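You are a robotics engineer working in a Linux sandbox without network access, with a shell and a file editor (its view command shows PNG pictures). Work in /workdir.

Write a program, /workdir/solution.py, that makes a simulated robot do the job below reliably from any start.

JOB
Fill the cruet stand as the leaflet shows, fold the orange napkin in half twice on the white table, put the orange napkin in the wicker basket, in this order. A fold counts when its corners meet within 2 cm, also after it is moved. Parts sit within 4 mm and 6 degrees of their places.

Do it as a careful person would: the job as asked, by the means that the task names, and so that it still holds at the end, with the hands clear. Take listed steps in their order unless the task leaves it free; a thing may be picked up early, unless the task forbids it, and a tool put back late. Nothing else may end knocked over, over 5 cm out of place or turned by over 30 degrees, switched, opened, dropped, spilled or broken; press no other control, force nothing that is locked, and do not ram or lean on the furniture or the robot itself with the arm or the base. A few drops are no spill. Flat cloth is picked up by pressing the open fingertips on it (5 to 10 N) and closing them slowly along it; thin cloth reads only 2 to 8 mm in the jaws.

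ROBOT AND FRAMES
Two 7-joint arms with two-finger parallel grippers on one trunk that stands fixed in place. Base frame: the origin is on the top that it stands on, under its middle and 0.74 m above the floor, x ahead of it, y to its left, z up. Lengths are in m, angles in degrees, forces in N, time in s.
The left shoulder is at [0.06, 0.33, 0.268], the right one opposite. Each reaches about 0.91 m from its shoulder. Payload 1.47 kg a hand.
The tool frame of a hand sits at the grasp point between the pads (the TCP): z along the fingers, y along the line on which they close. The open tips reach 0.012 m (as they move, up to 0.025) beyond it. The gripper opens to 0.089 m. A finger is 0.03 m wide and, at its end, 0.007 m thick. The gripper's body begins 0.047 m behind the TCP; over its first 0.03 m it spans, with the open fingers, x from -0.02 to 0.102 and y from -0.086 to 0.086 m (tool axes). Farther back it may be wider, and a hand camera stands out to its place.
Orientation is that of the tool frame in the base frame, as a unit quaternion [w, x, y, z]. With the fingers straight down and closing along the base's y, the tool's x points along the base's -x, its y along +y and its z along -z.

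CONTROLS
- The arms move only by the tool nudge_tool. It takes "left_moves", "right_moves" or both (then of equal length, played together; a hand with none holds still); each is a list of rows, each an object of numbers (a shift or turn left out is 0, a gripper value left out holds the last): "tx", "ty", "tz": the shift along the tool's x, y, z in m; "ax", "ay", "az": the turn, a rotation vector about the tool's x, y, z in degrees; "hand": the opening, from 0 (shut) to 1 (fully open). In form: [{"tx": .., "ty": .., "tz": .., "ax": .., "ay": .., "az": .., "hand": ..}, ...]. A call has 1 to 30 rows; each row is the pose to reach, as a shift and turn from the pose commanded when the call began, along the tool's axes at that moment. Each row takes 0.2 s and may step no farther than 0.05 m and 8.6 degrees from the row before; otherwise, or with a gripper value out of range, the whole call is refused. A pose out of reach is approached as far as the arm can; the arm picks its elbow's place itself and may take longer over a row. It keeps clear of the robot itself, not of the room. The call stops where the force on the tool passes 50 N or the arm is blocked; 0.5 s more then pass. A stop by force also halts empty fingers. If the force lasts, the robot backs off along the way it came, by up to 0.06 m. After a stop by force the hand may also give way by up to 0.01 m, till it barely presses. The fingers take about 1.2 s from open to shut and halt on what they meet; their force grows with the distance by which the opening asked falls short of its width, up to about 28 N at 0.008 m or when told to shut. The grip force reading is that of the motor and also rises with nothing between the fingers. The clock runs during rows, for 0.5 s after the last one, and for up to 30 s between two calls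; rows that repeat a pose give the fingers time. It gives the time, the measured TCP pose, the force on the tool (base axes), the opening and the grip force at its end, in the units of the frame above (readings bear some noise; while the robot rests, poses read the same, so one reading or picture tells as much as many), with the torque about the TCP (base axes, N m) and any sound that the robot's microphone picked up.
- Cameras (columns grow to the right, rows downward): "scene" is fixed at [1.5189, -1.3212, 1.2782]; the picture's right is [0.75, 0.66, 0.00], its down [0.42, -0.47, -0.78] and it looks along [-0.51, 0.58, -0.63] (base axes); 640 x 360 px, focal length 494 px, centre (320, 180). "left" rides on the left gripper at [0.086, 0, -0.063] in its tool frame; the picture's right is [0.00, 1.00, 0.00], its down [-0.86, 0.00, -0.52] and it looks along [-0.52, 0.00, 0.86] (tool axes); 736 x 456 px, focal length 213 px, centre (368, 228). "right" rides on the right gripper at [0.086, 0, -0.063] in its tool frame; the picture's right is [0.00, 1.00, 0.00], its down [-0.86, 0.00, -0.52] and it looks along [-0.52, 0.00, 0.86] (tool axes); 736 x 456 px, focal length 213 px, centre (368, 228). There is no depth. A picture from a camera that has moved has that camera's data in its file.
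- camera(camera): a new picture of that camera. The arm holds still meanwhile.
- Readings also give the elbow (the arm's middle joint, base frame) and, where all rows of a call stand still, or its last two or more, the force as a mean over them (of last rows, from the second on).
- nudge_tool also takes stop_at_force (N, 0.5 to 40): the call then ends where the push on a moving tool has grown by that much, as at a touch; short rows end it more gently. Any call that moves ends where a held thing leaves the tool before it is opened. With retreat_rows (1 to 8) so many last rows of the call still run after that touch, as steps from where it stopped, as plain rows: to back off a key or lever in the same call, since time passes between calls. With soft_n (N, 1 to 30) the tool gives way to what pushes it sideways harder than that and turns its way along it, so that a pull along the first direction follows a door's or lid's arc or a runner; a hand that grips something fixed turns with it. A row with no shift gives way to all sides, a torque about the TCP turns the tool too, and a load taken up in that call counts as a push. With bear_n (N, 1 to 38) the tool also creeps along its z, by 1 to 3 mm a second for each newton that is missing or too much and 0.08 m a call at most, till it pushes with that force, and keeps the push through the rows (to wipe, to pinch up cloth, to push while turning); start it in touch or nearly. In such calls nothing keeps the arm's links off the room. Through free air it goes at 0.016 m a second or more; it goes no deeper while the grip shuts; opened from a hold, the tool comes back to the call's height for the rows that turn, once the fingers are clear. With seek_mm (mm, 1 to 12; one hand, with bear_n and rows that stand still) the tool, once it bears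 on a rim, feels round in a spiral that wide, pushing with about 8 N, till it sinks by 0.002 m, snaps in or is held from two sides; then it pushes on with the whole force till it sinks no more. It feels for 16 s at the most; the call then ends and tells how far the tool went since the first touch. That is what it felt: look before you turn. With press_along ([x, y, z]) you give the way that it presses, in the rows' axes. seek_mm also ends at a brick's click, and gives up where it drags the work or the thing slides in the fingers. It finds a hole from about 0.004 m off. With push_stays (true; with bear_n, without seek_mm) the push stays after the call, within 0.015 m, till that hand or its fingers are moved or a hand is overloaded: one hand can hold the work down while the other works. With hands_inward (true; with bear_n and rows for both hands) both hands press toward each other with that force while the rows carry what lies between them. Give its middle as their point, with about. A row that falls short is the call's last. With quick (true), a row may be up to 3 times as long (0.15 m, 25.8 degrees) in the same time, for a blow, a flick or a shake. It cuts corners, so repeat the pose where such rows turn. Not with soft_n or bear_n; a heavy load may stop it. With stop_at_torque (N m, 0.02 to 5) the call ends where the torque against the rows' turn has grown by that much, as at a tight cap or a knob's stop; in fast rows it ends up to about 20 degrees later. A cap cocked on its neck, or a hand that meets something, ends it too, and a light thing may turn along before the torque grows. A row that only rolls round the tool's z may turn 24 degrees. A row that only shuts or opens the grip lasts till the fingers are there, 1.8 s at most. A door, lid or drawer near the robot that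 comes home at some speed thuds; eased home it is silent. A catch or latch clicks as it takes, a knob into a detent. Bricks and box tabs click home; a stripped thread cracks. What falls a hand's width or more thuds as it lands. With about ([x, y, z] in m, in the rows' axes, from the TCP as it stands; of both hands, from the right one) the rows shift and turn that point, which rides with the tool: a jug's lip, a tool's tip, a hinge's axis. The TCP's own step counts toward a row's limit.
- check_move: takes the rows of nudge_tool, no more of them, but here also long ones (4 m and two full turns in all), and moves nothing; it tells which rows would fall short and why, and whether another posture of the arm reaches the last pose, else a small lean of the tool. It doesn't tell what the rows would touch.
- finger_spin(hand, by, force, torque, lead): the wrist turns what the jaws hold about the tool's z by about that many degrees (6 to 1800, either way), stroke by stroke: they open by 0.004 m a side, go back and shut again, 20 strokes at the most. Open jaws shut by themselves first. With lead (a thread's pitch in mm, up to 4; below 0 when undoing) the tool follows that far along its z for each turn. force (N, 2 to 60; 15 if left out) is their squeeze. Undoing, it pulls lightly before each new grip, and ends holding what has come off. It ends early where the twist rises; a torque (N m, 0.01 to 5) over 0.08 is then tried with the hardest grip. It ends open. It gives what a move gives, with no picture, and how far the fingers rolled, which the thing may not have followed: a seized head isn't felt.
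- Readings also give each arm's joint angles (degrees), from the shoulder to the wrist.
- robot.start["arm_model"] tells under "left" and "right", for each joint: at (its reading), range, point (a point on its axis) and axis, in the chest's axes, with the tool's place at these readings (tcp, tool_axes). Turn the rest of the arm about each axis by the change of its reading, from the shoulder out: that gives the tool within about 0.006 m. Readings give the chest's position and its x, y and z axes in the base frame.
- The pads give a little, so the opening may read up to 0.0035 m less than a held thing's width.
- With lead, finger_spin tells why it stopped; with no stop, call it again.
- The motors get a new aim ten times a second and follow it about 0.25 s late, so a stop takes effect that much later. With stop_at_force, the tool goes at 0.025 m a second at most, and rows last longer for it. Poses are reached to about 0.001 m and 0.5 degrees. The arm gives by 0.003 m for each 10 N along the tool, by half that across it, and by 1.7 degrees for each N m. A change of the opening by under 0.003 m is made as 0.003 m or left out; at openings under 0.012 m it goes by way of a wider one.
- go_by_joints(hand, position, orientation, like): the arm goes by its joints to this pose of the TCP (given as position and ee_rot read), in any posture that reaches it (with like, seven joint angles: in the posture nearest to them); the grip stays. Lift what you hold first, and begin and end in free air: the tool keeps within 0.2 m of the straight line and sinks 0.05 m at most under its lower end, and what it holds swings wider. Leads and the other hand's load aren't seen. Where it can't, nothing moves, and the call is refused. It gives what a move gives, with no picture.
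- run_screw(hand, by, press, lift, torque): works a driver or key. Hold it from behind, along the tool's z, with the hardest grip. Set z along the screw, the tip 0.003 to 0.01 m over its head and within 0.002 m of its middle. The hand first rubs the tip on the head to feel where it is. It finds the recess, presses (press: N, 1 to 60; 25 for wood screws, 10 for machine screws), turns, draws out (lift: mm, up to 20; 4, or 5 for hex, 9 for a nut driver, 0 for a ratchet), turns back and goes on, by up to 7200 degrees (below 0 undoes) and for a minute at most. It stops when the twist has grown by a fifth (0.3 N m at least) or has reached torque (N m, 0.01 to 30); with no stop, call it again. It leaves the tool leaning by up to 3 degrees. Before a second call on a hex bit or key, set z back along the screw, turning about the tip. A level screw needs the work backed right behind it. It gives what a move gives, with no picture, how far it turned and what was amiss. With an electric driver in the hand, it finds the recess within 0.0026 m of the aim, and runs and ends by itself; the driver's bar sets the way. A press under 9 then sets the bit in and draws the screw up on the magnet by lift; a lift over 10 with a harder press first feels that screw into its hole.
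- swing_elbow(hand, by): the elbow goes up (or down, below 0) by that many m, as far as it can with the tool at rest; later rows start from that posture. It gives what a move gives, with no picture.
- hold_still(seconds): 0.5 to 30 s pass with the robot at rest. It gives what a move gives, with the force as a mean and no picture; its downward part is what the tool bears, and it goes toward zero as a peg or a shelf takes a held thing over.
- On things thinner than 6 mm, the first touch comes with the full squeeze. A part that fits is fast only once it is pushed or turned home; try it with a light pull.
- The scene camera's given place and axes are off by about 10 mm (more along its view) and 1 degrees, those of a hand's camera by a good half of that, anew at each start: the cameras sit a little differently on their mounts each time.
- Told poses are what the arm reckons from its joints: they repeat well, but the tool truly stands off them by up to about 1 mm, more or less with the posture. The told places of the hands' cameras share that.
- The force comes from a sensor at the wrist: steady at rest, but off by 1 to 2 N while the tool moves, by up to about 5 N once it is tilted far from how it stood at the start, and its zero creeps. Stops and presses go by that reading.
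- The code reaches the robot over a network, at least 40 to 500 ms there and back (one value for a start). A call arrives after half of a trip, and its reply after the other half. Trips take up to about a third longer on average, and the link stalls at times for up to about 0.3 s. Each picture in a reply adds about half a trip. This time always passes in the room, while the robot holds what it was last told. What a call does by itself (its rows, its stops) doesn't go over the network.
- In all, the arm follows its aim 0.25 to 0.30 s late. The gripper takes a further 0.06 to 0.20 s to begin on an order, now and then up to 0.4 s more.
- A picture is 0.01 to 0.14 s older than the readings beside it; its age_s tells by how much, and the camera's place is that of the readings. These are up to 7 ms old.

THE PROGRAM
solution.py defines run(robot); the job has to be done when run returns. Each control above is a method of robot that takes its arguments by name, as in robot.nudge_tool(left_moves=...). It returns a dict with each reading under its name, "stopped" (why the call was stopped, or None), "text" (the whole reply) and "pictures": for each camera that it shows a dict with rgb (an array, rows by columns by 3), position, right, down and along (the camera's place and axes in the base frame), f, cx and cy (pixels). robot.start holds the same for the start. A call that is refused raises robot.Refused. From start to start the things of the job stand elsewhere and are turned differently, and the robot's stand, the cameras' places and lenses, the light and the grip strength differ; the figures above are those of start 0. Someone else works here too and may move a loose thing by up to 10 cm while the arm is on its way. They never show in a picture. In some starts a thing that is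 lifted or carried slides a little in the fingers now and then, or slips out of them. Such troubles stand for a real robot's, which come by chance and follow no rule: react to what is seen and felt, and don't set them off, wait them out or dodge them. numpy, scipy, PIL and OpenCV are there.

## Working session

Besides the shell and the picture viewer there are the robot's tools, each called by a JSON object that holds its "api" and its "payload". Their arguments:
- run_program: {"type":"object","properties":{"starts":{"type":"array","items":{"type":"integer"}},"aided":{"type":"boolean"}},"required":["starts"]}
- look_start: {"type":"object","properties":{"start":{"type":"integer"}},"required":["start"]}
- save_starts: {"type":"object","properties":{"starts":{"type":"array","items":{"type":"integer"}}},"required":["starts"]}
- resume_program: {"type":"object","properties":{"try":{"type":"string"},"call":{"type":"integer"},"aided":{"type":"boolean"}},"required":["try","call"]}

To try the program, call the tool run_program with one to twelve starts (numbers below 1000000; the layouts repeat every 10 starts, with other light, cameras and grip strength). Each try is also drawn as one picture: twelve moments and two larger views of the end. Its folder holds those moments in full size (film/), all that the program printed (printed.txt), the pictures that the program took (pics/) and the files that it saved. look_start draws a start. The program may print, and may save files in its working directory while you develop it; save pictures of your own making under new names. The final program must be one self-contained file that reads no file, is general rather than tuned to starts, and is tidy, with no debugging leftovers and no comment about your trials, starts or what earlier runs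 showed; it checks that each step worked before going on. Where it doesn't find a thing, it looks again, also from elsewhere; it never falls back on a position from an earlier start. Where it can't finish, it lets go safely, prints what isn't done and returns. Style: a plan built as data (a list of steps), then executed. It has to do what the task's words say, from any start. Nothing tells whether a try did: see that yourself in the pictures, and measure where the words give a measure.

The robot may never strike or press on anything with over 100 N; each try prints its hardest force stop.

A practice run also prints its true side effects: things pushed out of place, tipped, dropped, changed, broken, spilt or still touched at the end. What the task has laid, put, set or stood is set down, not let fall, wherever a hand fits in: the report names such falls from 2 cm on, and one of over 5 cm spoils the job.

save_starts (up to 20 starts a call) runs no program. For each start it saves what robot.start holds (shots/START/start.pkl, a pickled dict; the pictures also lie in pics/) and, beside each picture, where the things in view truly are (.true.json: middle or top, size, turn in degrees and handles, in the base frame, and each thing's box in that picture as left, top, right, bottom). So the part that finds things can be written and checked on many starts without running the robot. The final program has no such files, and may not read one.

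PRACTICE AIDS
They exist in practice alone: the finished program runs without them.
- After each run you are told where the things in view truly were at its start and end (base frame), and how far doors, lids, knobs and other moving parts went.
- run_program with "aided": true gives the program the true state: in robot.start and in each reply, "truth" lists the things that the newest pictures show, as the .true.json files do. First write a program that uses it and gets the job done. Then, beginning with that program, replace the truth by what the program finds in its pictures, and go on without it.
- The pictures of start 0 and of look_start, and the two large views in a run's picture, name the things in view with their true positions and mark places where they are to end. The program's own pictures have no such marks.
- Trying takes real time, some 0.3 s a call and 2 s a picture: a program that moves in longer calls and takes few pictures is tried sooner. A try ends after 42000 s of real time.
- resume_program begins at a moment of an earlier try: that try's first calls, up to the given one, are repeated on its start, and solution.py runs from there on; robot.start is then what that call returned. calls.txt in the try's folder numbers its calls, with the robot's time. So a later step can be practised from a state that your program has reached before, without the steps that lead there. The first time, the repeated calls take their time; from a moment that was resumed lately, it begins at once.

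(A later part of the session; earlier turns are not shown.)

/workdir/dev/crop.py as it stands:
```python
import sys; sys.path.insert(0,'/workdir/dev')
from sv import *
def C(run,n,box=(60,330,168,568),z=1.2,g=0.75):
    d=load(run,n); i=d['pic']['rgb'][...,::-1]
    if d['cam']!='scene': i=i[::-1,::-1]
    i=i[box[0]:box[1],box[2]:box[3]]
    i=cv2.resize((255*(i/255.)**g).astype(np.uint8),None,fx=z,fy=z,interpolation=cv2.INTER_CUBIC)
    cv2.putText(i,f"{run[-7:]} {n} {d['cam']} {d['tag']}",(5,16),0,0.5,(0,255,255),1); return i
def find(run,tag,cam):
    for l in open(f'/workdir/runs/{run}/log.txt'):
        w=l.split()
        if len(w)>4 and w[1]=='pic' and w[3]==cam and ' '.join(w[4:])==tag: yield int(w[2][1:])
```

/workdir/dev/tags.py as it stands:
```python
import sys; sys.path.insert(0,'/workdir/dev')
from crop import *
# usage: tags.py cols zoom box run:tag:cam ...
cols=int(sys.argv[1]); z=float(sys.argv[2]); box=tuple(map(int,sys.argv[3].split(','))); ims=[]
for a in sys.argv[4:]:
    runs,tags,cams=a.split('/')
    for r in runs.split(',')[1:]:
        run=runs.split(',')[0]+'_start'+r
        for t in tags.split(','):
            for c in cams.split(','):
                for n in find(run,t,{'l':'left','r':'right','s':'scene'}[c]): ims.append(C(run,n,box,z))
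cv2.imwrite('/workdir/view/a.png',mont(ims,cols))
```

{"api": "run_program", "payload": {"starts": [0,1,2,4,5,6,7,8,9,10,12,16], "aided": true}}

```text
start 0: the program ran to its end; ended at 99 s after 61 calls; force stops 0; side effects: none; picture: runs/016_start0/film.png
truly, at the start (base frame, m): cruet stand middle [0.485, -0.145, 0.082], turned 90.0 degrees; table oil bottle middle [0.676, -0.338, 0.068], turned 81.0 degrees; green sauce bottle middle [0.765, -0.353, 0.068], turned 81.0 degrees; table vinegar bottle middle [0.587, -0.323, 0.068], turned 81.0 degrees; table salt shaker middle [0.629, -0.406, 0.037], turned 81.0 degrees; table pepper shaker middle [0.767, -0.429, 0.037], turned 81.0 degrees; table paprika shaker middle [0.56, -0.394, 0.037], turned 81.0 degrees; toothpick holder middle [0.698, -0.418, 0.037], turned 81.0 degrees; orange napkin middle [0.663, 0.375, 0.0], its own corners [[0.838, 0.196, 0.001], [0.839, 0.54, 0.001], [0.497, 0.547, 0.001], [0.496, 0.203, 0.001]], 100% lying open; white table top [0.39, -0.025, 0.0], turned 90.0 degrees; wicker basket inside top [0.7, 0.006, 0.004], turned 94.0 degrees; cruet leaflet middle [0.229, -0.368, 0.133], turned 86.0 degrees
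truly, at the end (base frame, m): cruet stand middle [0.485, -0.145, 0.082], turned 90.0 degrees; table oil bottle middle [0.676, -0.338, 0.068], turned 81.0 degrees; green sauce bottle middle [0.765, -0.353, 0.068], turned 81.0 degrees; table vinegar bottle middle [0.587, -0.323, 0.068], turned 81.0 degrees; table salt shaker middle [0.629, -0.406, 0.037], turned 81.0 degrees; table pepper shaker middle [0.767, -0.429, 0.037], turned 81.0 degrees; table paprika shaker middle [0.56, -0.394, 0.037], turned 81.0 degrees; toothpick holder middle [0.698, -0.418, 0.037], turned 81.0 degrees; orange napkin middle [0.437, 0.255, 0.002], its own corners [[0.263, 0.185, 0.001], [0.49, 0.431, 0.001], [0.491, 0.432, 0.001], [0.268, 0.18, 0.001]], 52% lying open; white table top [0.39, -0.025, 0.0], turned 90.0 degrees; wicker basket inside top [0.7, 0.006, 0.004], turned 94.0 degrees; wicker basket middle [0.7, 0.006, 0.019], turned 94.0 degrees
truly, parts that move: burger press plunger slides from 0 (shut) to 85 (open) mm: -0 at the start, -0 to -0 on the way, -0 at the end; salad spinner basket turns from 0 (shut) to 360 (open) degrees: -0 at the start, -0 to -0 on the way, -0 at the end; salad spinner lid turns from 0 (shut) to 105 (open) degrees: -0 at the start, -0 to -0 on the way, -0 at the end; salad spinner crank turns from 0 (shut) to 360 (open) degrees: -0 at the start, -0 to -0 on the way, -0 at the end
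(0.032, 0.01, 6, 40, 0.5)
f1 it 2 t [1.2, 1.3] o [0.0024, 0.0024]
FOLD1 R (12,9) L (5,1) z 18
 sq3 t[1.7, 2.1] R (9,9,29) L (1,2) z 32
TROUBLE f2:sq1 stopped in row 3 (left hand): the held thing left the tool; the commanded pose is now the measured one

start 1: the program ran to its end; ended at 181 s after 102 calls; force stops 0; side effects: none; picture: runs/016_start1/film.png
truly, at the start (base frame, m): cruet stand middle [0.485, -0.045, 0.082], turned 90.0 degrees; table oil bottle middle [0.684, -0.261, 0.068], turned 88.0 degrees; green sauce bottle middle [0.774, -0.265, 0.068], turned 88.0 degrees; table vinegar bottle middle [0.594, -0.257, 0.068], turned 88.0 degrees; table salt shaker middle [0.646, -0.334, 0.037], turned 88.0 degrees; table pepper shaker middle [0.785, -0.34, 0.037], turned 88.0 degrees; table paprika shaker middle [0.576, -0.331, 0.037], turned 88.0 degrees; toothpick holder middle [0.716, -0.337, 0.037], turned 88.0 degrees; orange napkin middle [0.612, 0.437, 0.0], its own corners [[0.8, 0.272, 0.001], [0.774, 0.615, 0.001], [0.433, 0.595, 0.001], [0.459, 0.252, 0.001]], 100% lying open; white table top [0.39, 0.075, 0.0], turned 90.0 degrees; wicker basket inside top [0.693, 0.087, 0.004], turned 91.0 degrees; cruet leaflet middle [0.27, -0.297, 0.133], turned 90.0 degrees
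truly, at the end (base frame, m): cruet stand middle [0.485, -0.045, 0.082], turned 90.0 degrees; table oil bottle middle [0.684, -0.261, 0.068], turned 88.0 degrees; green sauce bottle middle [0.774, -0.265, 0.068], turned 88.0 degrees; table vinegar bottle middle [0.594, -0.257, 0.068], turned 88.0 degrees; table salt shaker middle [0.646, -0.334, 0.037], turned 88.0 degrees; table pepper shaker middle [0.785, -0.34, 0.037], turned 88.0 degrees; table paprika shaker middle [0.576, -0.331, 0.037], turned 88.0 degrees; toothpick holder middle [0.716, -0.337, 0.037], turned 88.0 degrees; orange napkin middle [0.442, 0.227, 0.004], its own corners [[0.365, 0.312, 0.001], [0.363, 0.302, 0.001], [0.37, 0.31, 0.001], [0.361, 0.299, 0.003]], 26% lying open; white table top [0.39, 0.075, 0.0], turned 90.0 degrees; wicker basket inside top [0.693, 0.087, 0.004], turned 91.0 degrees; wicker basket middle [0.693, 0.087, 0.019], turned 91.0 degrees
truly, parts that move: burger press plunger slides from 0 (shut) to 85 (open) mm: -0 at the start, -0 to -0 on the way, -0 at the end; salad spinner basket turns from 0 (shut) to 360 (open) degrees: -0 at the start, -0 to -0 on the way, -0 at the end; salad spinner lid turns from 0 (shut) to 105 (open) degrees: -0 at the start, -0 to -0 on the way, -0 at the end
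(0.026, 0.008, 6, 40, 0.5)
f1 it 0 t [1.0, 1.0] o [0.0024, 0.0024]
FOLD1 R (15,8) L (5,1) z 18
 sq6 t[1.7, 1.5] R (8,8) L (1,1) z 18
 sq4 t[1.3] R (11,6,28) L (1,1) z 36
f2 it 2 t [1.4, 1.1] o [0.0032, 0.0032]
 pair (7,9) at (26,21)
FOLD2 R (-1,-10) L (6,9) R-L (12,-2) max 17 z 31
TROUBLE c:sq1 stopped in row 3 (right hand): the held thing left the tool; the commanded pose is now the measured one

start 2: the program ran to its end; ended at 197 s after 116 calls; force stops 0; side effects: none; picture: runs/016_start2/film.png
truly, at the start (base frame, m): cruet stand middle [0.485, -0.249, 0.082], turned 91.0 degrees; table oil bottle middle [0.639, -0.441, 0.068], turned 93.0 degrees; green sauce bottle middle [0.729, -0.436, 0.068], turned 93.0 degrees; table vinegar bottle middle [0.549, -0.446, 0.068], turned 93.0 degrees; table salt shaker middle [0.608, -0.518, 0.037], turned 93.0 degrees; table pepper shaker middle [0.748, -0.51, 0.037], turned 93.0 degrees; table paprika shaker middle [0.538, -0.521, 0.037], turned 93.0 degrees; toothpick holder middle [0.678, -0.514, 0.037], turned 93.0 degrees; orange napkin middle [0.619, 0.246, 0.0], its own corners [[0.805, 0.078, 0.001], [0.784, 0.421, 0.001], [0.442, 0.407, 0.001], [0.463, 0.064, 0.001]], 100% lying open; white table top [0.39, -0.125, 0.0], turned 90.0 degrees; wicker basket inside top [0.699, -0.117, 0.004], turned 88.0 degrees; cruet leaflet middle [0.239, -0.46, 0.133], turned 93.0 degrees; wicker basket middle [0.699, -0.117, 0.019], turned 88.0 degrees
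truly, at the end (base frame, m): cruet stand middle [0.485, -0.249, 0.082], turned 91.0 degrees; table oil bottle middle [0.639, -0.441, 0.068], turned 93.0 degrees; green sauce bottle middle [0.729, -0.436, 0.068], turned 93.0 degrees; table vinegar bottle middle [0.549, -0.446, 0.068], turned 93.0 degrees; table salt shaker middle [0.608, -0.518, 0.037], turned 93.0 degrees; table pepper shaker middle [0.748, -0.51, 0.037], turned 93.0 degrees; table paprika shaker middle [0.538, -0.521, 0.037], turned 93.0 degrees; toothpick holder middle [0.678, -0.514, 0.037], turned 93.0 degrees; orange napkin middle [0.709, -0.119, 0.014], its own corners [[0.654, -0.033, 0.005], [0.708, -0.079, 0.005], [0.705, -0.142, 0.008], [0.647, -0.052, 0.005]], 24% lying open; white table top [0.39, -0.125, 0.0], turned 90.0 degrees; wicker basket inside top [0.699, -0.117, 0.004], turned 88.0 degrees; wicker basket middle [0.699, -0.117, 0.019], turned 88.0 degrees; brown cruet tray middle [0.641, -0.474, 0.006], turned 93.0 degrees
truly, parts that move: burger press plunger slides from 0 (shut) to 85 (open) mm: -0 at the start, -0 to -0 on the way, -0 at the end; salad spinner basket turns from 0 (shut) to 360 (open) degrees: -0 at the start, -0 to -0 on the way, -0 at the end; salad spinner lid turns from 0 (shut) to 105 (open) degrees: -0 at the start, -0 to -0 on the way, -0 at the end
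(0.032, 0.014, 6, 40, 1)
f1 it 0 t [0.9, 0.9] o [0.0024, 0.0024]
FOLD1 R (13,5) L (4,-3) z 19
 sq1 t[1.9, 1.9] R (5,2) L (-11,-2) z 19
 sq0 t[1.5] R (6,-4) L (-12,-4) z 20
f2 it 3 t [1.7, 0.9] o [0.0041, 0.0101]
 pair (17,37) at (13,-11)
FOLD2 R (-3,-9) L (19,35) R-L (-1,-7) max 39 z 24
 sq5 t[2.2, 1.9] R (-5,-11) L (15,36) R-L (-6,-6) max 39 z 20
c it 4 t [2.3, 1.1] o [0.0113, 0.0065]
 up R (4,-13) L (-33,-98,-76) R-L (19,58,43) max 142 z 223
BASKET R (-7,-19) L (-3,-63) R-L (-56,68) max 120 z 30

start 4: the program ran to its end; ended at 72 s after 47 calls; force stops 0; side effects: none; picture: runs/016_start4/film.png
truly, at the start (base frame, m): cruet stand middle [0.485, 0.005, 0.082], turned 90.0 degrees; table oil bottle middle [0.636, -0.18, 0.068], turned 98.0 degrees; green sauce bottle middle [0.725, -0.168, 0.068], turned 98.0 degrees; table vinegar bottle middle [0.547, -0.192, 0.068], turned 98.0 degrees; table salt shaker middle [0.611, -0.259, 0.037], turned 98.0 degrees; table pepper shaker middle [0.75, -0.241, 0.037], turned 98.0 degrees; table paprika shaker middle [0.542, -0.269, 0.037], turned 98.0 degrees; toothpick holder middle [0.68, -0.25, 0.037], turned 98.0 degrees; orange napkin middle [0.647, 0.527, 0.0], its own corners [[0.813, 0.339, 0.001], [0.831, 0.683, 0.001], [0.49, 0.707, 0.001], [0.472, 0.363, 0.001]], 100% lying open; white table top [0.39, 0.125, 0.0], turned 90.0 degrees; wicker basket inside top [0.699, 0.159, 0.004], turned 95.0 degrees; cruet leaflet middle [0.252, -0.215, 0.133], turned 87.0 degrees
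truly, at the end (base frame, m): cruet stand middle [0.485, 0.005, 0.082], turned 90.0 degrees; table oil bottle middle [0.636, -0.18, 0.068], turned 98.0 degrees; green sauce bottle middle [0.725, -0.168, 0.068], turned 98.0 degrees; table vinegar bottle middle [0.547, -0.192, 0.068], turned 98.0 degrees; table salt shaker middle [0.611, -0.259, 0.037], turned 98.0 degrees; table pepper shaker middle [0.75, -0.241, 0.037], turned 98.0 degrees; table paprika shaker middle [0.542, -0.269, 0.037], turned 98.0 degrees; toothpick holder middle [0.68, -0.25, 0.037], turned 98.0 degrees; orange napkin middle [0.414, 0.323, 0.002], its own corners [[0.238, 0.259, 0.001], [0.479, 0.497, 0.001], [0.455, 0.502, 0.001], [0.244, 0.238, 0.001]], 54% lying open; white table top [0.39, 0.125, 0.0], turned 90.0 degrees; wicker basket inside top [0.699, 0.159, 0.004], turned 95.0 degrees; burger press plunger middle [0.49, 0.87, 0.302], slid to -0.0 (shut 0.0, open 0.085); wicker basket middle [0.699, 0.159, 0.019], turned 95.0 degrees
truly, parts that move: burger press plunger slides from 0 (shut) to 85 (open) mm: -0 at the start, -0 to -0 on the way, -0 at the end; salad spinner basket turns from 0 (shut) to 360 (open) degrees: -0 at the start, -0 to -0 on the way, -0 at the end; salad spinner lid turns from 0 (shut) to 105 (open) degrees: -0 at the start, -0 to -0 on the way, -0 at the end
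(0.032, 0.01, 4, 40, 1)
f1 it 3 t [1.2, 1.1] o [0.0025, 0.002]
FOLD1 R (22,2) L (-1,-3) z 18
 sq1 t[1.9, 2.0] R (7,7,28) L (-11,-2) z 39
TROUBLE f1:sq stopped in row 4 (right hand): the held thing left the tool; the commanded pose is now the measured one

start 5: the program ran to its end; ended at 200 s after 123 calls; force stops 0; side effects: none; picture: runs/016_start5/film.png
truly, at the start (base frame, m): cruet stand middle [0.485, -0.095, 0.082], turned 90.0 degrees; table oil bottle middle [0.651, -0.292, 0.068], turned 80.0 degrees; green sauce bottle middle [0.739, -0.307, 0.068], turned 80.0 degrees; table vinegar bottle middle [0.562, -0.276, 0.068], turned 80.0 degrees; table salt shaker middle [0.603, -0.36, 0.037], turned 80.0 degrees; table pepper shaker middle [0.741, -0.384, 0.037], turned 80.0 degrees; table paprika shaker middle [0.534, -0.348, 0.037], turned 80.0 degrees; toothpick holder middle [0.672, -0.372, 0.037], turned 80.0 degrees; orange napkin middle [0.665, 0.389, 0.0], its own corners [[0.834, 0.204, 0.001], [0.846, 0.547, 0.001], [0.505, 0.567, 0.001], [0.492, 0.223, 0.001]], 100% lying open; white table top [0.39, 0.025, 0.0], turned 90.0 degrees; wicker basket inside top [0.706, -0.007, 0.004], turned 98.0 degrees; cruet leaflet middle [0.249, -0.325, 0.133], turned 100.0 degrees
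truly, at the end (base frame, m): cruet stand middle [0.485, -0.095, 0.082], turned 90.0 degrees; table oil bottle middle [0.651, -0.292, 0.068], turned 80.0 degrees; green sauce bottle middle [0.739, -0.307, 0.068], turned 80.0 degrees; table vinegar bottle middle [0.562, -0.276, 0.068], turned 80.0 degrees; table salt shaker middle [0.603, -0.36, 0.037], turned 80.0 degrees; table pepper shaker middle [0.741, -0.384, 0.037], turned 80.0 degrees; table paprika shaker middle [0.534, -0.348, 0.037], turned 80.0 degrees; toothpick holder middle [0.672, -0.372, 0.037], turned 80.0 degrees; orange napkin middle [0.706, 0.082, 0.021], its own corners [[0.649, 0.063, 0.005], [0.737, 0.21, 0.001], [0.749, 0.208, 0.001], [0.633, 0.063, 0.005]], 26% lying open; white table top [0.39, 0.025, 0.0], turned 90.0 degrees; wicker basket inside top [0.706, -0.007, 0.004], turned 98.0 degrees; wicker basket middle [0.706, -0.007, 0.019], turned 98.0 degrees; brown cruet tray middle [0.645, -0.324, 0.006], turned 80.0 degrees
truly, parts that move: burger press plunger slides from 0 (shut) to 85 (open) mm: -0 at the start, -0 to -0 on the way, -0 at the end; salad spinner basket turns from 0 (shut) to 360 (open) degrees: -0 at the start, -0 to -0 on the way, -0 at the end; salad spinner lid turns from 0 (shut) to 105 (open) degrees: -0 at the start, -0 to -0 on the way, -0 at the end; salad spinner crank turns from 0 (shut) to 360 (open) degrees: -0 at the start, -0 to -0 on the way, -0 at the end
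(0.026, 0.008, 4, 40, 0.5)
f1 it 0 t [1.0, 1.1] o [0.0024, 0.0019]
FOLD1 R (15,8) L (6,2) z 18
 sq6 t[2.2, 1.7] R (6,6) L (-1,0) z 18
 sq0 t[1.6] R (11,6,31) L (-3,-1) z 36
f2 it 2 t [1.6, 1.2] o [0.0096, 0.0103]
 pair (7,6) at (-9,-12)
FOLD2 R (5,-6) L (9,9) R-L (-3,-14) max 22 z 40
 sq6 t[1.5, 1.0] R (0,-2) L (8,10) R-L (-9,-11) max 21 z 41
c it 3 t [2.5, 1.1] o [0.0108, 0.0]
 up R (-1,-7) L (3,10) z 222
BASKET R (-16,0) L (12,-2) R-L (-102,-146) max 185 z 53

start 6: the program ran to its end; ended at 79 s after 43 calls; force stops 0; side effects: basket napkin is still touched; picture: runs/016_start6/film.png
truly, at the start (base frame, m): cruet stand middle [0.485, -0.145, 0.082], turned 90.0 degrees; table oil bottle middle [0.662, -0.338, 0.068], turned 80.0 degrees; green sauce bottle middle [0.75, -0.353, 0.068], turned 80.0 degrees; table vinegar bottle middle [0.573, -0.323, 0.068], turned 80.0 degrees; table salt shaker middle [0.615, -0.406, 0.037], turned 80.0 degrees; table pepper shaker middle [0.753, -0.429, 0.037], turned 80.0 degrees; table paprika shaker middle [0.546, -0.395, 0.037], turned 80.0 degrees; toothpick holder middle [0.684, -0.418, 0.037], turned 80.0 degrees; orange napkin middle [0.582, 0.348, 0.0], its own corners [[0.793, 0.213, 0.001], [0.716, 0.548, 0.001], [0.381, 0.478, 0.001], [0.458, 0.143, 0.001]], 100% lying open; white table top [0.39, -0.025, 0.0], turned 90.0 degrees; wicker basket inside top [0.693, -0.042, 0.004], turned 92.0 degrees; cruet leaflet middle [0.254, -0.394, 0.133], turned 90.0 degrees
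truly, at the end (base frame, m): cruet stand middle [0.485, -0.145, 0.082], turned 90.0 degrees; table oil bottle middle [0.662, -0.338, 0.068], turned 80.0 degrees; green sauce bottle middle [0.75, -0.353, 0.068], turned 80.0 degrees; table vinegar bottle middle [0.573, -0.323, 0.068], turned 80.0 degrees; table salt shaker middle [0.615, -0.406, 0.037], turned 80.0 degrees; table pepper shaker middle [0.753, -0.429, 0.037], turned 80.0 degrees; table paprika shaker middle [0.546, -0.395, 0.037], turned 80.0 degrees; toothpick holder middle [0.684, -0.418, 0.037], turned 80.0 degrees; orange napkin middle [0.455, 0.258, 0.003], its own corners [[0.275, 0.196, 0.001], [0.52, 0.424, 0.001], [0.519, 0.428, 0.008], [0.288, 0.199, 0.022]], 52% lying open; white table top [0.39, -0.025, 0.0], turned 90.0 degrees; wicker basket inside top [0.693, -0.042, 0.004], turned 92.0 degrees; burger press plunger middle [0.49, 0.72, 0.302], slid to -0.0 (shut 0.0, open 0.085)
truly, parts that move: burger press plunger slides from 0 (shut) to 85 (open) mm: -0 at the start, -0 to -0 on the way, -0 at the end; salad spinner basket turns from 0 (shut) to 360 (open) degrees: -0 at the start, -0 to -0 on the way, -0 at the end; salad spinner lid turns from 0 (shut) to 105 (open) degrees: -0 at the start, -0 to -0 on the way, -0 at the end; salad spinner crank turns from 0 (shut) to 360 (open) degrees: -0 at the start, -0 to -0 on the way, -0 at the end
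(0.032, 0.01, 8, 40, 0.5)
f1 it 0 t [1.2, 1.2] o [0.0024, 0.0024]
FOLD1 R (15,8) L (8,1) z 18
TROUBLE f1:sq1 stopped in row 3 (left hand): the held thing left the tool; the commanded pose is now the measured one

start 7: the program ran to its end; ended at 68 s after 41 calls; force stops 0; side effects: none; picture: runs/016_start7/film.png
truly, at the start (base frame, m): cruet stand middle [0.485, -0.145, 0.082], turned 90.0 degrees; table oil bottle middle [0.654, -0.334, 0.068], turned 94.0 degrees; green sauce bottle middle [0.744, -0.328, 0.068], turned 94.0 degrees; table vinegar bottle middle [0.565, -0.341, 0.068], turned 94.0 degrees; table salt shaker middle [0.625, -0.412, 0.037], turned 94.0 degrees; table pepper shaker middle [0.764, -0.402, 0.037], turned 94.0 degrees; table paprika shaker middle [0.555, -0.416, 0.037], turned 94.0 degrees; toothpick holder middle [0.694, -0.407, 0.037], turned 94.0 degrees; orange napkin middle [0.653, 0.349, 0.0], its own corners [[0.836, 0.179, 0.001], [0.821, 0.522, 0.001], [0.479, 0.513, 0.001], [0.494, 0.17, 0.001]], 100% lying open; white table top [0.39, -0.025, 0.0], turned 90.0 degrees; wicker basket inside top [0.694, -0.009, 0.004], turned 88.0 degrees
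truly, at the end (base frame, m): cruet stand middle [0.485, -0.145, 0.082], turned 90.0 degrees; table oil bottle middle [0.654, -0.334, 0.068], turned 94.0 degrees; green sauce bottle middle [0.744, -0.328, 0.068], turned 94.0 degrees; table vinegar bottle middle [0.565, -0.341, 0.068], turned 94.0 degrees; table salt shaker middle [0.625, -0.412, 0.037], turned 94.0 degrees; table pepper shaker middle [0.764, -0.402, 0.037], turned 94.0 degrees; table paprika shaker middle [0.555, -0.416, 0.037], turned 94.0 degrees; toothpick holder middle [0.694, -0.407, 0.037], turned 94.0 degrees; orange napkin middle [0.457, 0.259, 0.003], its own corners [[0.276, 0.195, 0.001], [0.515, 0.431, 0.001], [0.516, 0.429, 0.002], [0.283, 0.194, 0.002]], 50% lying open; white table top [0.39, -0.025, 0.0], turned 90.0 degrees; wicker basket inside top [0.694, -0.009, 0.004], turned 88.0 degrees; burger press plunger middle [0.49, 0.72, 0.302], slid to -0.0 (shut 0.0, open 0.085); wicker basket middle [0.694, -0.009, 0.019], turned 88.0 degrees
truly, parts that move: burger press plunger slides from 0 (shut) to 85 (open) mm: -0 at the start, -0 to -0 on the way, -0 at the end; salad spinner basket turns from 0 (shut) to 360 (open) degrees: -0 at the start, -0 to -0 on the way, -0 at the end; salad spinner lid turns from 0 (shut) to 105 (open) degrees: -0 at the start, -0 to -0 on the way, -0 at the end; salad spinner crank turns from 0 (shut) to 360 (open) degrees: -0 at the start, -0 to -0 on the way, -0 at the end
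(0.032, 0.01, 6, 25, 1)
f1 it 0 t [1.1, 1.0] o [0.0024, 0.002]
FOLD1 R (23,5) L (6,-4) z 19
TROUBLE f1:sq1 stopped in row 3 (right hand): the held thing left the tool; the commanded pose is now the measured one

start 8: the program ran to its end; ended at 81 s after 43 calls; force stops 0; side effects: none; picture: runs/016_start8/film.png
truly, at the start (base frame, m): cruet stand middle [0.472, -0.242, 0.082], turned 89.0 degrees; table oil bottle middle [0.676, -0.435, 0.068], turned 96.0 degrees; green sauce bottle middle [0.765, -0.425, 0.068], turned 96.0 degrees; table vinegar bottle middle [0.586, -0.445, 0.068], turned 96.0 degrees; table salt shaker middle [0.649, -0.514, 0.037], turned 96.0 degrees; table pepper shaker middle [0.788, -0.498, 0.037], turned 96.0 degrees; table paprika shaker middle [0.58, -0.521, 0.037], turned 96.0 degrees; toothpick holder middle [0.719, -0.506, 0.037], turned 96.0 degrees; orange napkin middle [0.638, 0.286, 0.0], its own corners [[0.808, 0.102, 0.001], [0.818, 0.445, 0.001], [0.477, 0.463, 0.001], [0.466, 0.119, 0.001]], 100% lying open; white table top [0.39, -0.125, 0.0], turned 90.0 degrees; wicker basket inside top [0.697, -0.11, 0.004], turned 100.0 degrees; cruet leaflet middle [0.269, -0.472, 0.133], turned 95.0 degrees; wicker basket middle [0.697, -0.11, 0.019], turned 100.0 degrees
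truly, at the end (base frame, m): cruet stand middle [0.472, -0.242, 0.082], turned 89.0 degrees; table oil bottle middle [0.676, -0.435, 0.068], turned 96.0 degrees; green sauce bottle middle [0.765, -0.425, 0.068], turned 96.0 degrees; table vinegar bottle middle [0.586, -0.445, 0.068], turned 96.0 degrees; table salt shaker middle [0.649, -0.514, 0.037], turned 96.0 degrees; table pepper shaker middle [0.788, -0.498, 0.037], turned 96.0 degrees; table paprika shaker middle [0.58, -0.521, 0.037], turned 96.0 degrees; toothpick holder middle [0.719, -0.506, 0.037], turned 96.0 degrees; orange napkin middle [0.459, 0.217, 0.003], its own corners [[0.274, 0.164, 0.001], [0.529, 0.38, 0.001], [0.527, 0.383, 0.001], [0.28, 0.162, 0.002]], 51% lying open; white table top [0.39, -0.125, 0.0], turned 90.0 degrees; wicker basket inside top [0.697, -0.11, 0.004], turned 100.0 degrees; burger press plunger middle [0.49, 0.62, 0.302], slid to -0.0 (shut 0.0, open 0.085); mince ball middle [0.515, 0.789, 0.153], turned 90.0 degrees; salad spinner basket middle [0.2, 0.655, 0.169], turned to -0.0 degrees (shut 0.0, open 360.0); salad spinner middle [0.191, 0.655, 0.187], turned 90.0 degrees
truly, parts that move: burger press plunger slides from 0 (shut) to 85 (open) mm: -0 at the start, -0 to -0 on the way, -0 at the end; salad spinner basket turns from 0 (shut) to 360 (open) degrees: -0 at the start, -0 to -0 on the way, -0 at the end; salad spinner lid turns from 0 (shut) to 105 (open) degrees: -0 at the start, -0 to -0 on the way, -0 at the end
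(0.026, 0.008, 6, 40, 1)
f1 it 2 t [1.2, 1.0] o [0.0024, 0.0019]
FOLD1 R (16,3) L (-5,-6) z 20
TROUBLE f1:sq1 stopped in row 3 (left hand): the held thing left the tool; the commanded pose is now the measured one

start 9: the program ran to its end; ended at 69 s after 45 calls; force stops 0; side effects: none; picture: runs/016_start9/film.png
truly, at the start (base frame, m): cruet stand middle [0.464, -0.236, 0.082], turned 92.0 degrees; table oil bottle middle [0.669, -0.44, 0.068], turned 94.0 degrees; green sauce bottle middle [0.759, -0.433, 0.068], turned 94.0 degrees; table vinegar bottle middle [0.579, -0.446, 0.068], turned 94.0 degrees; table salt shaker middle [0.639, -0.517, 0.037], turned 94.0 degrees; table pepper shaker middle [0.779, -0.507, 0.037], turned 94.0 degrees; table paprika shaker middle [0.57, -0.522, 0.037], turned 94.0 degrees; toothpick holder middle [0.709, -0.512, 0.037], turned 94.0 degrees; orange napkin middle [0.611, 0.243, 0.0], its own corners [[0.772, 0.051, 0.001], [0.798, 0.394, 0.001], [0.458, 0.427, 0.001], [0.432, 0.084, 0.001]], 100% lying open; white table top [0.39, -0.125, 0.0], turned 90.0 degrees; wicker basket inside top [0.706, -0.089, 0.004], turned 88.0 degrees; cruet leaflet middle [0.261, -0.465, 0.133], turned 93.0 degrees
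truly, at the end (base frame, m): cruet stand middle [0.464, -0.236, 0.082], turned 92.0 degrees; table oil bottle middle [0.669, -0.44, 0.068], turned 94.0 degrees; green sauce bottle middle [0.759, -0.433, 0.068], turned 94.0 degrees; table vinegar bottle middle [0.579, -0.446, 0.068], turned 94.0 degrees; table salt shaker middle [0.639, -0.517, 0.037], turned 94.0 degrees; table pepper shaker middle [0.779, -0.507, 0.037], turned 94.0 degrees; table paprika shaker middle [0.57, -0.522, 0.037], turned 94.0 degrees; toothpick holder middle [0.709, -0.512, 0.037], turned 94.0 degrees; orange napkin middle [0.452, 0.222, 0.002], its own corners [[0.267, 0.165, 0.001], [0.518, 0.393, 0.001], [0.523, 0.391, 0.001], [0.277, 0.163, 0.002]], 53% lying open; white table top [0.39, -0.125, 0.0], turned 90.0 degrees; wicker basket inside top [0.706, -0.089, 0.004], turned 88.0 degrees; burger press plunger middle [0.49, 0.62, 0.302], slid to -0.0 (shut 0.0, open 0.085); mince ball middle [0.515, 0.789, 0.153], turned 90.0 degrees; salad spinner basket middle [0.2, 0.655, 0.169], turned to -0.0 degrees (shut 0.0, open 360.0); salad spinner middle [0.191, 0.655, 0.187], turned 90.0 degrees; salad spinner lid middle [0.205, 0.655, 0.255], turned to -0.0 degrees (shut 0.0, open 105.0)
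truly, parts that move: burger press plunger slides from 0 (shut) to 85 (open) mm: -0 at the start, -0 to -0 on the way, -0 at the end; salad spinner basket turns from 0 (shut) to 360 (open) degrees: -0 at the start, -0 to -0 on the way, -0 at the end; salad spinner lid turns from 0 (shut) to 105 (open) degrees: -0 at the start, -0 to -0 on the way, -0 at the end
(0.036, 0.01, 4, 25, 0.5)
f1 it 0 t [1.0, 1.0] o [0.002, 0.0024]
FOLD1 R (21,8) L (18,3) z 18
 sq1 t[1.5, 1.8] R (10,19,27) L (5,1) z 40
TROUBLE f1:sq stopped in row 4 (right hand): the held thing left the tool; the commanded pose is now the measured one

start 10: the program ran to its end; ended at 78 s after 43 calls; force stops 0; side effects: basket napkin is still touched; picture: runs/016_start10/film.png
truly, at the start (base frame, m): cruet stand middle [0.485, -0.145, 0.082], turned 90.0 degrees; table oil bottle middle [0.676, -0.338, 0.068], turned 81.0 degrees; green sauce bottle middle [0.765, -0.353, 0.068], turned 81.0 degrees; table vinegar bottle middle [0.587, -0.323, 0.068], turned 81.0 degrees; table salt shaker middle [0.629, -0.406, 0.037], turned 81.0 degrees; table pepper shaker middle [0.767, -0.429, 0.037], turned 81.0 degrees; table paprika shaker middle [0.56, -0.394, 0.037], turned 81.0 degrees; toothpick holder middle [0.698, -0.418, 0.037], turned 81.0 degrees; orange napkin middle [0.663, 0.375, 0.0], its own corners [[0.838, 0.196, 0.001], [0.839, 0.54, 0.001], [0.497, 0.547, 0.001], [0.496, 0.203, 0.001]], 100% lying open; white table top [0.39, -0.025, 0.0], turned 90.0 degrees; wicker basket inside top [0.7, 0.006, 0.004], turned 94.0 degrees; cruet leaflet middle [0.229, -0.368, 0.133], turned 86.0 degrees; wicker basket middle [0.7, 0.006, 0.019], turned 94.0 degrees
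truly, at the end (base frame, m): cruet stand middle [0.485, -0.145, 0.082], turned 90.0 degrees; table oil bottle middle [0.676, -0.338, 0.068], turned 81.0 degrees; green sauce bottle middle [0.765, -0.353, 0.068], turned 81.0 degrees; table vinegar bottle middle [0.587, -0.323, 0.068], turned 81.0 degrees; table salt shaker middle [0.629, -0.406, 0.037], turned 81.0 degrees; table pepper shaker middle [0.767, -0.429, 0.037], turned 81.0 degrees; table paprika shaker middle [0.56, -0.394, 0.037], turned 81.0 degrees; toothpick holder middle [0.698, -0.418, 0.037], turned 81.0 degrees; orange napkin middle [0.456, 0.255, 0.003], its own corners [[0.275, 0.196, 0.001], [0.529, 0.422, 0.001], [0.519, 0.426, 0.001], [0.28, 0.193, 0.032]], 52% lying open; white table top [0.39, -0.025, 0.0], turned 90.0 degrees; wicker basket inside top [0.7, 0.006, 0.004], turned 94.0 degrees; burger press plunger middle [0.49, 0.72, 0.302], slid to -0.0 (shut 0.0, open 0.085); wicker basket middle [0.7, 0.006, 0.019], turned 94.0 degrees
truly, parts that move: burger press plunger slides from 0 (shut) to 85 (open) mm: -0 at the start, -0 to -0 on the way, -0 at the end; salad spinner basket turns from 0 (shut) to 360 (open) degrees: -0 at the start, -0 to -0 on the way, -0 at the end; salad spinner lid turns from 0 (shut) to 105 (open) degrees: -0 at the start, -0 to -0 on the way, -0 at the end; salad spinner crank turns from 0 (shut) to 360 (open) degrees: -0 at the start, -0 to -0 on the way, -0 at the end
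(0.032, 0.01, 6, 40, 1.3)
f1 it 0 t [0.9, 1.0] o [0.002, 0.0025]
FOLD1 R (18,2) L (-4,-6) z 19
TROUBLE f1:sq1 stopped in row 3 (right hand): the held thing left the tool; the commanded pose is now the measured one

start 12: the program ran to its end; ended at 193 s after 112 calls; force stops 0; side effects: none; picture: runs/016_start12/film.png
truly, at the start (base frame, m): cruet stand middle [0.485, -0.249, 0.082], turned 91.0 degrees; table oil bottle middle [0.639, -0.441, 0.068], turned 93.0 degrees; green sauce bottle middle [0.729, -0.436, 0.068], turned 93.0 degrees; table vinegar bottle middle [0.549, -0.446, 0.068], turned 93.0 degrees; table salt shaker middle [0.608, -0.518, 0.037], turned 93.0 degrees; table pepper shaker middle [0.748, -0.51, 0.037], turned 93.0 degrees; table paprika shaker middle [0.538, -0.521, 0.037], turned 93.0 degrees; toothpick holder middle [0.678, -0.514, 0.037], turned 93.0 degrees; orange napkin middle [0.619, 0.246, 0.0], its own corners [[0.805, 0.078, 0.001], [0.784, 0.421, 0.001], [0.442, 0.407, 0.001], [0.463, 0.064, 0.001]], 100% lying open; white table top [0.39, -0.125, 0.0], turned 90.0 degrees; wicker basket inside top [0.699, -0.117, 0.004], turned 88.0 degrees; cruet leaflet middle [0.239, -0.46, 0.133], turned 93.0 degrees
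truly, at the end (base frame, m): cruet stand middle [0.485, -0.249, 0.082], turned 91.0 degrees; table oil bottle middle [0.639, -0.441, 0.068], turned 93.0 degrees; green sauce bottle middle [0.729, -0.436, 0.068], turned 93.0 degrees; table vinegar bottle middle [0.549, -0.446, 0.068], turned 93.0 degrees; table salt shaker middle [0.608, -0.518, 0.037], turned 93.0 degrees; table pepper shaker middle [0.748, -0.51, 0.037], turned 93.0 degrees; table paprika shaker middle [0.538, -0.521, 0.037], turned 93.0 degrees; toothpick holder middle [0.678, -0.514, 0.037], turned 93.0 degrees; orange napkin middle [0.724, -0.072, 0.021], its own corners [[0.737, -0.099, 0.007], [0.653, 0.015, 0.012], [0.778, 0.07, 0.001], [0.646, -0.048, 0.005]], 30% lying open; white table top [0.39, -0.125, 0.0], turned 90.0 degrees; wicker basket inside top [0.699, -0.117, 0.004], turned 88.0 degrees; wicker basket middle [0.699, -0.117, 0.019], turned 88.0 degrees; brown cruet tray middle [0.641, -0.474, 0.006], turned 93.0 degrees
truly, parts that move: burger press plunger slides from 0 (shut) to 85 (open) mm: -0 at the start, -0 to -0 on the way, -0 at the end; salad spinner basket turns from 0 (shut) to 360 (open) degrees: -0 at the start, -0 to -0 on the way, -0 at the end; salad spinner lid turns from 0 (shut) to 105 (open) degrees: -0 at the start, -0 to -0 on the way, -0 at the end
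(0.028, 0.012, 8, 40, 1.3)
f1 it 0 t [0.9, 0.9] o [0.0025, 0.0025]
FOLD1 R (13,2) L (20,-7) z 20
 sq1 t[1.4, 1.8] R (6,0) L (-13,-10) z 19
 sq0 t[1.6] R (7,-2) L (-10,-11) z 19
f2 it 1 t [1.5, 1.0] o [0.0035, 0.004]
 pair (15,31) at (7,-16)
FOLD2 R (-5,-12,8) L (15,32) R-L (-4,-4) max 35 z 25
 sq2 t[2.6, 2.4] R (-4,-9) L (13,28) R-L (-9,-3) max 30 z 23
c it 4 t [2.5, 1.4] o [0.0105, 0.002]
 up R (30,58,132) L (3,36,-10) z 225
BASKET R (-91,51) L (125,55,-11) R-L (-24,-116) max 177 z 53

start 16: the program ran to its end; ended at 220 s after 122 calls; force stops 0; side effects: none; picture: runs/016_start16/film.png
truly, at the start (base frame, m): cruet stand middle [0.485, -0.145, 0.082], turned 90.0 degrees; table oil bottle middle [0.662, -0.338, 0.068], turned 80.0 degrees; green sauce bottle middle [0.751, -0.353, 0.068], turned 80.0 degrees; table vinegar bottle middle [0.573, -0.323, 0.068], turned 80.0 degrees; table salt shaker middle [0.615, -0.406, 0.037], turned 80.0 degrees; table pepper shaker middle [0.753, -0.429, 0.037], turned 80.0 degrees; table paprika shaker middle [0.546, -0.394, 0.037], turned 80.0 degrees; toothpick holder middle [0.684, -0.418, 0.037], turned 80.0 degrees; orange napkin middle [0.582, 0.348, 0.0], its own corners [[0.793, 0.213, 0.001], [0.716, 0.548, 0.001], [0.381, 0.478, 0.001], [0.458, 0.143, 0.001]], 100% lying open; white table top [0.39, -0.025, 0.0], turned 90.0 degrees; wicker basket inside top [0.693, -0.042, 0.004], turned 92.0 degrees; cruet leaflet middle [0.254, -0.394, 0.133], turned 90.0 degrees
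truly, at the end (base frame, m): cruet stand middle [0.485, -0.145, 0.082], turned 90.0 degrees; table oil bottle middle [0.662, -0.338, 0.068], turned 80.0 degrees; green sauce bottle middle [0.751, -0.353, 0.068], turned 80.0 degrees; table vinegar bottle middle [0.573, -0.323, 0.068], turned 80.0 degrees; table salt shaker middle [0.615, -0.406, 0.037], turned 80.0 degrees; table pepper shaker middle [0.753, -0.429, 0.037], turned 80.0 degrees; table paprika shaker middle [0.546, -0.394, 0.037], turned 80.0 degrees; toothpick holder middle [0.684, -0.418, 0.037], turned 80.0 degrees; orange napkin middle [0.721, 0.007, 0.022], its own corners [[0.628, 0.027, 0.013], [0.634, 0.028, 0.015], [0.736, 0.138, 0.002], [0.626, 0.029, 0.013]], 26% lying open; white table top [0.39, -0.025, 0.0], turned 90.0 degrees; wicker basket inside top [0.693, -0.042, 0.004], turned 92.0 degrees; wicker basket middle [0.693, -0.042, 0.019], turned 92.0 degrees; brown cruet tray middle [0.656, -0.37, 0.006], turned 80.0 degrees
truly, parts that move: burger press plunger slides from 0 (shut) to 85 (open) mm: -0 at the start, -0 to -0 on the way, -0 at the end; salad spinner basket turns from 0 (shut) to 360 (open) degrees: -0 at the start, -0 to -0 on the way, -0 at the end; salad spinner lid turns from 0 (shut) to 105 (open) degrees: -0 at the start, -0 to -0 on the way, -0 at the end
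(0.036, 0.014, 6, 40, 0.5)
f1 it 2 t [1.0, 1.0] o [0.0019, 0.0024]
FOLD1 R (12,9) L (9,1) z 18
 sq1 t[1.6, 1.8] R (2,8) L (3,4) z 18
 sq0 t[1.6] R (1,-1) L (3,2) z 18
f2 it 3 t [1.3, 1.0] o [0.0043, 0.0113]
 pair (20,15) at (4,3)
FOLD2 R (18,2,8) L (19,16) R-L (4,-19) max 31 z 33
 sq5 t[2.7, 0.7] R (10,5,38) L (14,17) R-L (1,-19,20) max 45 z 43
c it 6 t [2.3, 1.2] o [0.0041, 0.0]
 up R (0,2) L (-102,32,-203) z 223
BASKET R (-2,2) L (102,110,-13) R-L (-58,-55) max 155 z 61
```

```bash
cd /workdir && for d in runs/016_*; do echo $d; cat $d/printed.txt | cut -c1-110; done; python dev/tags.py 6 1.6 90,270,265,465 016,0,1,2,16,9,7/f1:sq0,f1:sq1,f1:sq/l
```

```text
runs/016_start0
(0.032, 0.01, 6, 40, 0.5)
f1 it 2 t [1.2, 1.3] o [0.0024, 0.0024]
FOLD1 R (12,9) L (5,1) z 18
 sq3 t[1.7, 2.1] R (9,9,29) L (1,2) z 32
TROUBLE f2:sq1 stopped in row 3 (left hand): the held thing left the tool; the commanded pose is now the measu
runs/016_start1
(0.026, 0.008, 6, 40, 0.5)
f1 it 0 t [1.0, 1.0] o [0.0024, 0.0024]
FOLD1 R (15,8) L (5,1) z 18
 sq6 t[1.7, 1.5] R (8,8) L (1,1) z 18
 sq4 t[1.3] R (11,6,28) L (1,1) z 36
f2 it 2 t [1.4, 1.1] o [0.0032, 0.0032]
 pair (7,9) at (26,21)
FOLD2 R (-1,-10) L (6,9) R-L (12,-2) max 17 z 31
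TROUBLE c:sq1 stopped in row 3 (right hand): the held thing left the tool; the commanded pose is now the measu
runs/016_start10
(0.032, 0.01, 6, 40, 1.3)
f1 it 0 t [0.9, 1.0] o [0.002, 0.0025]
FOLD1 R (18,2) L (-4,-6) z 19
TROUBLE f1:sq1 stopped in row 3 (right hand): the held thing left the tool; the commanded pose is now the meas
runs/016_start12
(0.028, 0.012, 8, 40, 1.3)
f1 it 0 t [0.9, 0.9] o [0.0025, 0.0025]
FOLD1 R (13,2) L (20,-7) z 20
 sq1 t[1.4, 1.8] R (6,0) L (-13,-10) z 19
 sq0 t[1.6] R (7,-2) L (-10,-11) z 19
f2 it 1 t [1.5, 1.0] o [0.0035, 0.004]
 pair (15,31) at (7,-16)
FOLD2 R (-5,-12,8) L (15,32) R-L (-4,-4) max 35 z 25
 sq2 t[2.6, 2.4] R (-4,-9) L (13,28) R-L (-9,-3) max 30 z 23
c it 4 t [2.5, 1.4] o [0.0105, 0.002]
 up R (30,58,132) L (3,36,-10) z 225
BASKET R (-91,51) L (125,55,-11) R-L (-24,-116) max 177 z 53
runs/016_start16
(0.036, 0.014, 6, 40, 0.5)
f1 it 2 t [1.0, 1.0] o [0.0019, 0.0024]
FOLD1 R (12,9) L (9,1) z 18
 sq1 t[1.6, 1.8] R (2,8) L (3,4) z 18
 sq0 t[1.6] R (1,-1) L (3,2) z 18
f2 it 3 t [1.3, 1.0] o [0.0043, 0.0113]
 pair (20,15) at (4,3)
FOLD2 R (18,2,8) L (19,16) R-L (4,-19) max 31 z 33
 sq5 t[2.7, 0.7] R (10,5,38) L (14,17) R-L (1,-19,20) max 45 z 43
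c it 6 t [2.3, 1.2] o [0.0041, 0.0]
 up R (0,2) L (-102,32,-203) z 223
BASKET R (-2,2) L (102,110,-13) R-L (-58,-55) max 155 z 61
runs/016_start2
(0.032, 0.014, 6, 40, 1)
f1 it 0 t [0.9, 0.9] o [0.0024, 0.0024]
FOLD1 R (13,5) L (4,-3) z 19
 sq1 t[1.9, 1.9] R (5,2) L (-11,-2) z 19
 sq0 t[1.5] R (6,-4) L (-12,-4) z 20
f2 it 3 t [1.7, 0.9] o [0.0041, 0.0101]
 pair (17,37) at (13,-11)
FOLD2 R (-3,-9) L (19,35) R-L (-1,-7) max 39 z 24
 sq5 t[2.2, 1.9] R (-5,-11) L (15,36) R-L (-6,-6) max 39 z 20
c it 4 t [2.3, 1.1] o [0.0113, 0.0065]
 up R (4,-13) L (-33,-98,-76) R-L (19,58,43) max 142 z 223
BASKET R (-7,-19) L (-3,-63) R-L (-56,68) max 120 z 30
runs/016_start4
(0.032, 0.01, 4, 40, 1)
f1 it 3 t [1.2, 1.1] o [0.0025, 0.002]
FOLD1 R (22,2) L (-1,-3) z 18
 sq1 t[1.9, 2.0] R (7,7,28) L (-11,-2) z 39
TROUBLE f1:sq stopped in row 4 (right hand): the held thing left the tool; the commanded pose is now the measu
runs/016_start5
(0.026, 0.008, 4, 40, 0.5)
f1 it 0 t [1.0, 1.1] o [0.0024, 0.0019]
FOLD1 R (15,8) L (6,2) z 18
 sq6 t[2.2, 1.7] R (6,6) L (-1,0) z 18
 sq0 t[1.6] R (11,6,31) L (-3,-1) z 36
f2 it 2 t [1.6, 1.2] o [0.0096, 0.0103]
 pair (7,6) at (-9,-12)
FOLD2 R (5,-6) L (9,9) R-L (-3,-14) max 22 z 40
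 sq6 t[1.5, 1.0] R (0,-2) L (8,10) R-L (-9,-11) max 21 z 41
c it 3 t [2.5, 1.1] o [0.0108, 0.0]
 up R (-1,-7) L (3,10) z 222
BASKET R (-16,0) L (12,-2) R-L (-102,-146) max 185 z 53
runs/016_start6
(0.032, 0.01, 8, 40, 0.5)
f1 it 0 t [1.2, 1.2] o [0.0024, 0.0024]
FOLD1 R (15,8) L (8,1) z 18
TROUBLE f1:sq1 stopped in row 3 (left hand): the held thing left the tool; the commanded pose is now the measu
runs/016_start7
(0.032, 0.01, 6, 25, 1)
f1 it 0 t [1.1, 1.0] o [0.0024, 0.002]
FOLD1 R (23,5) L (6,-4) z 19
TROUBLE f1:sq1 stopped in row 3 (right hand): the held thing left the tool; the commanded pose is now the meas
runs/016_start8
(0.026, 0.008, 6, 40, 1)
f1 it 2 t [1.2, 1.0] o [0.0024, 0.0019]
FOLD1 R (16,3) L (-5,-6) z 20
TROUBLE f1:sq1 stopped in row 3 (left hand): the held thing left the tool; the commanded pose is now the measu
runs/016_start9
(0.036, 0.01, 4, 25, 0.5)
f1 it 0 t [1.0, 1.0] o [0.002, 0.0024]
FOLD1 R (21,8) L (18,3) z 18
 sq1 t[1.5, 1.8] R (10,19,27) L (5,1) z 40
TROUBLE f1:sq stopped in row 4 (right hand): the held thing left the tool; the commanded pose is now the measu
```

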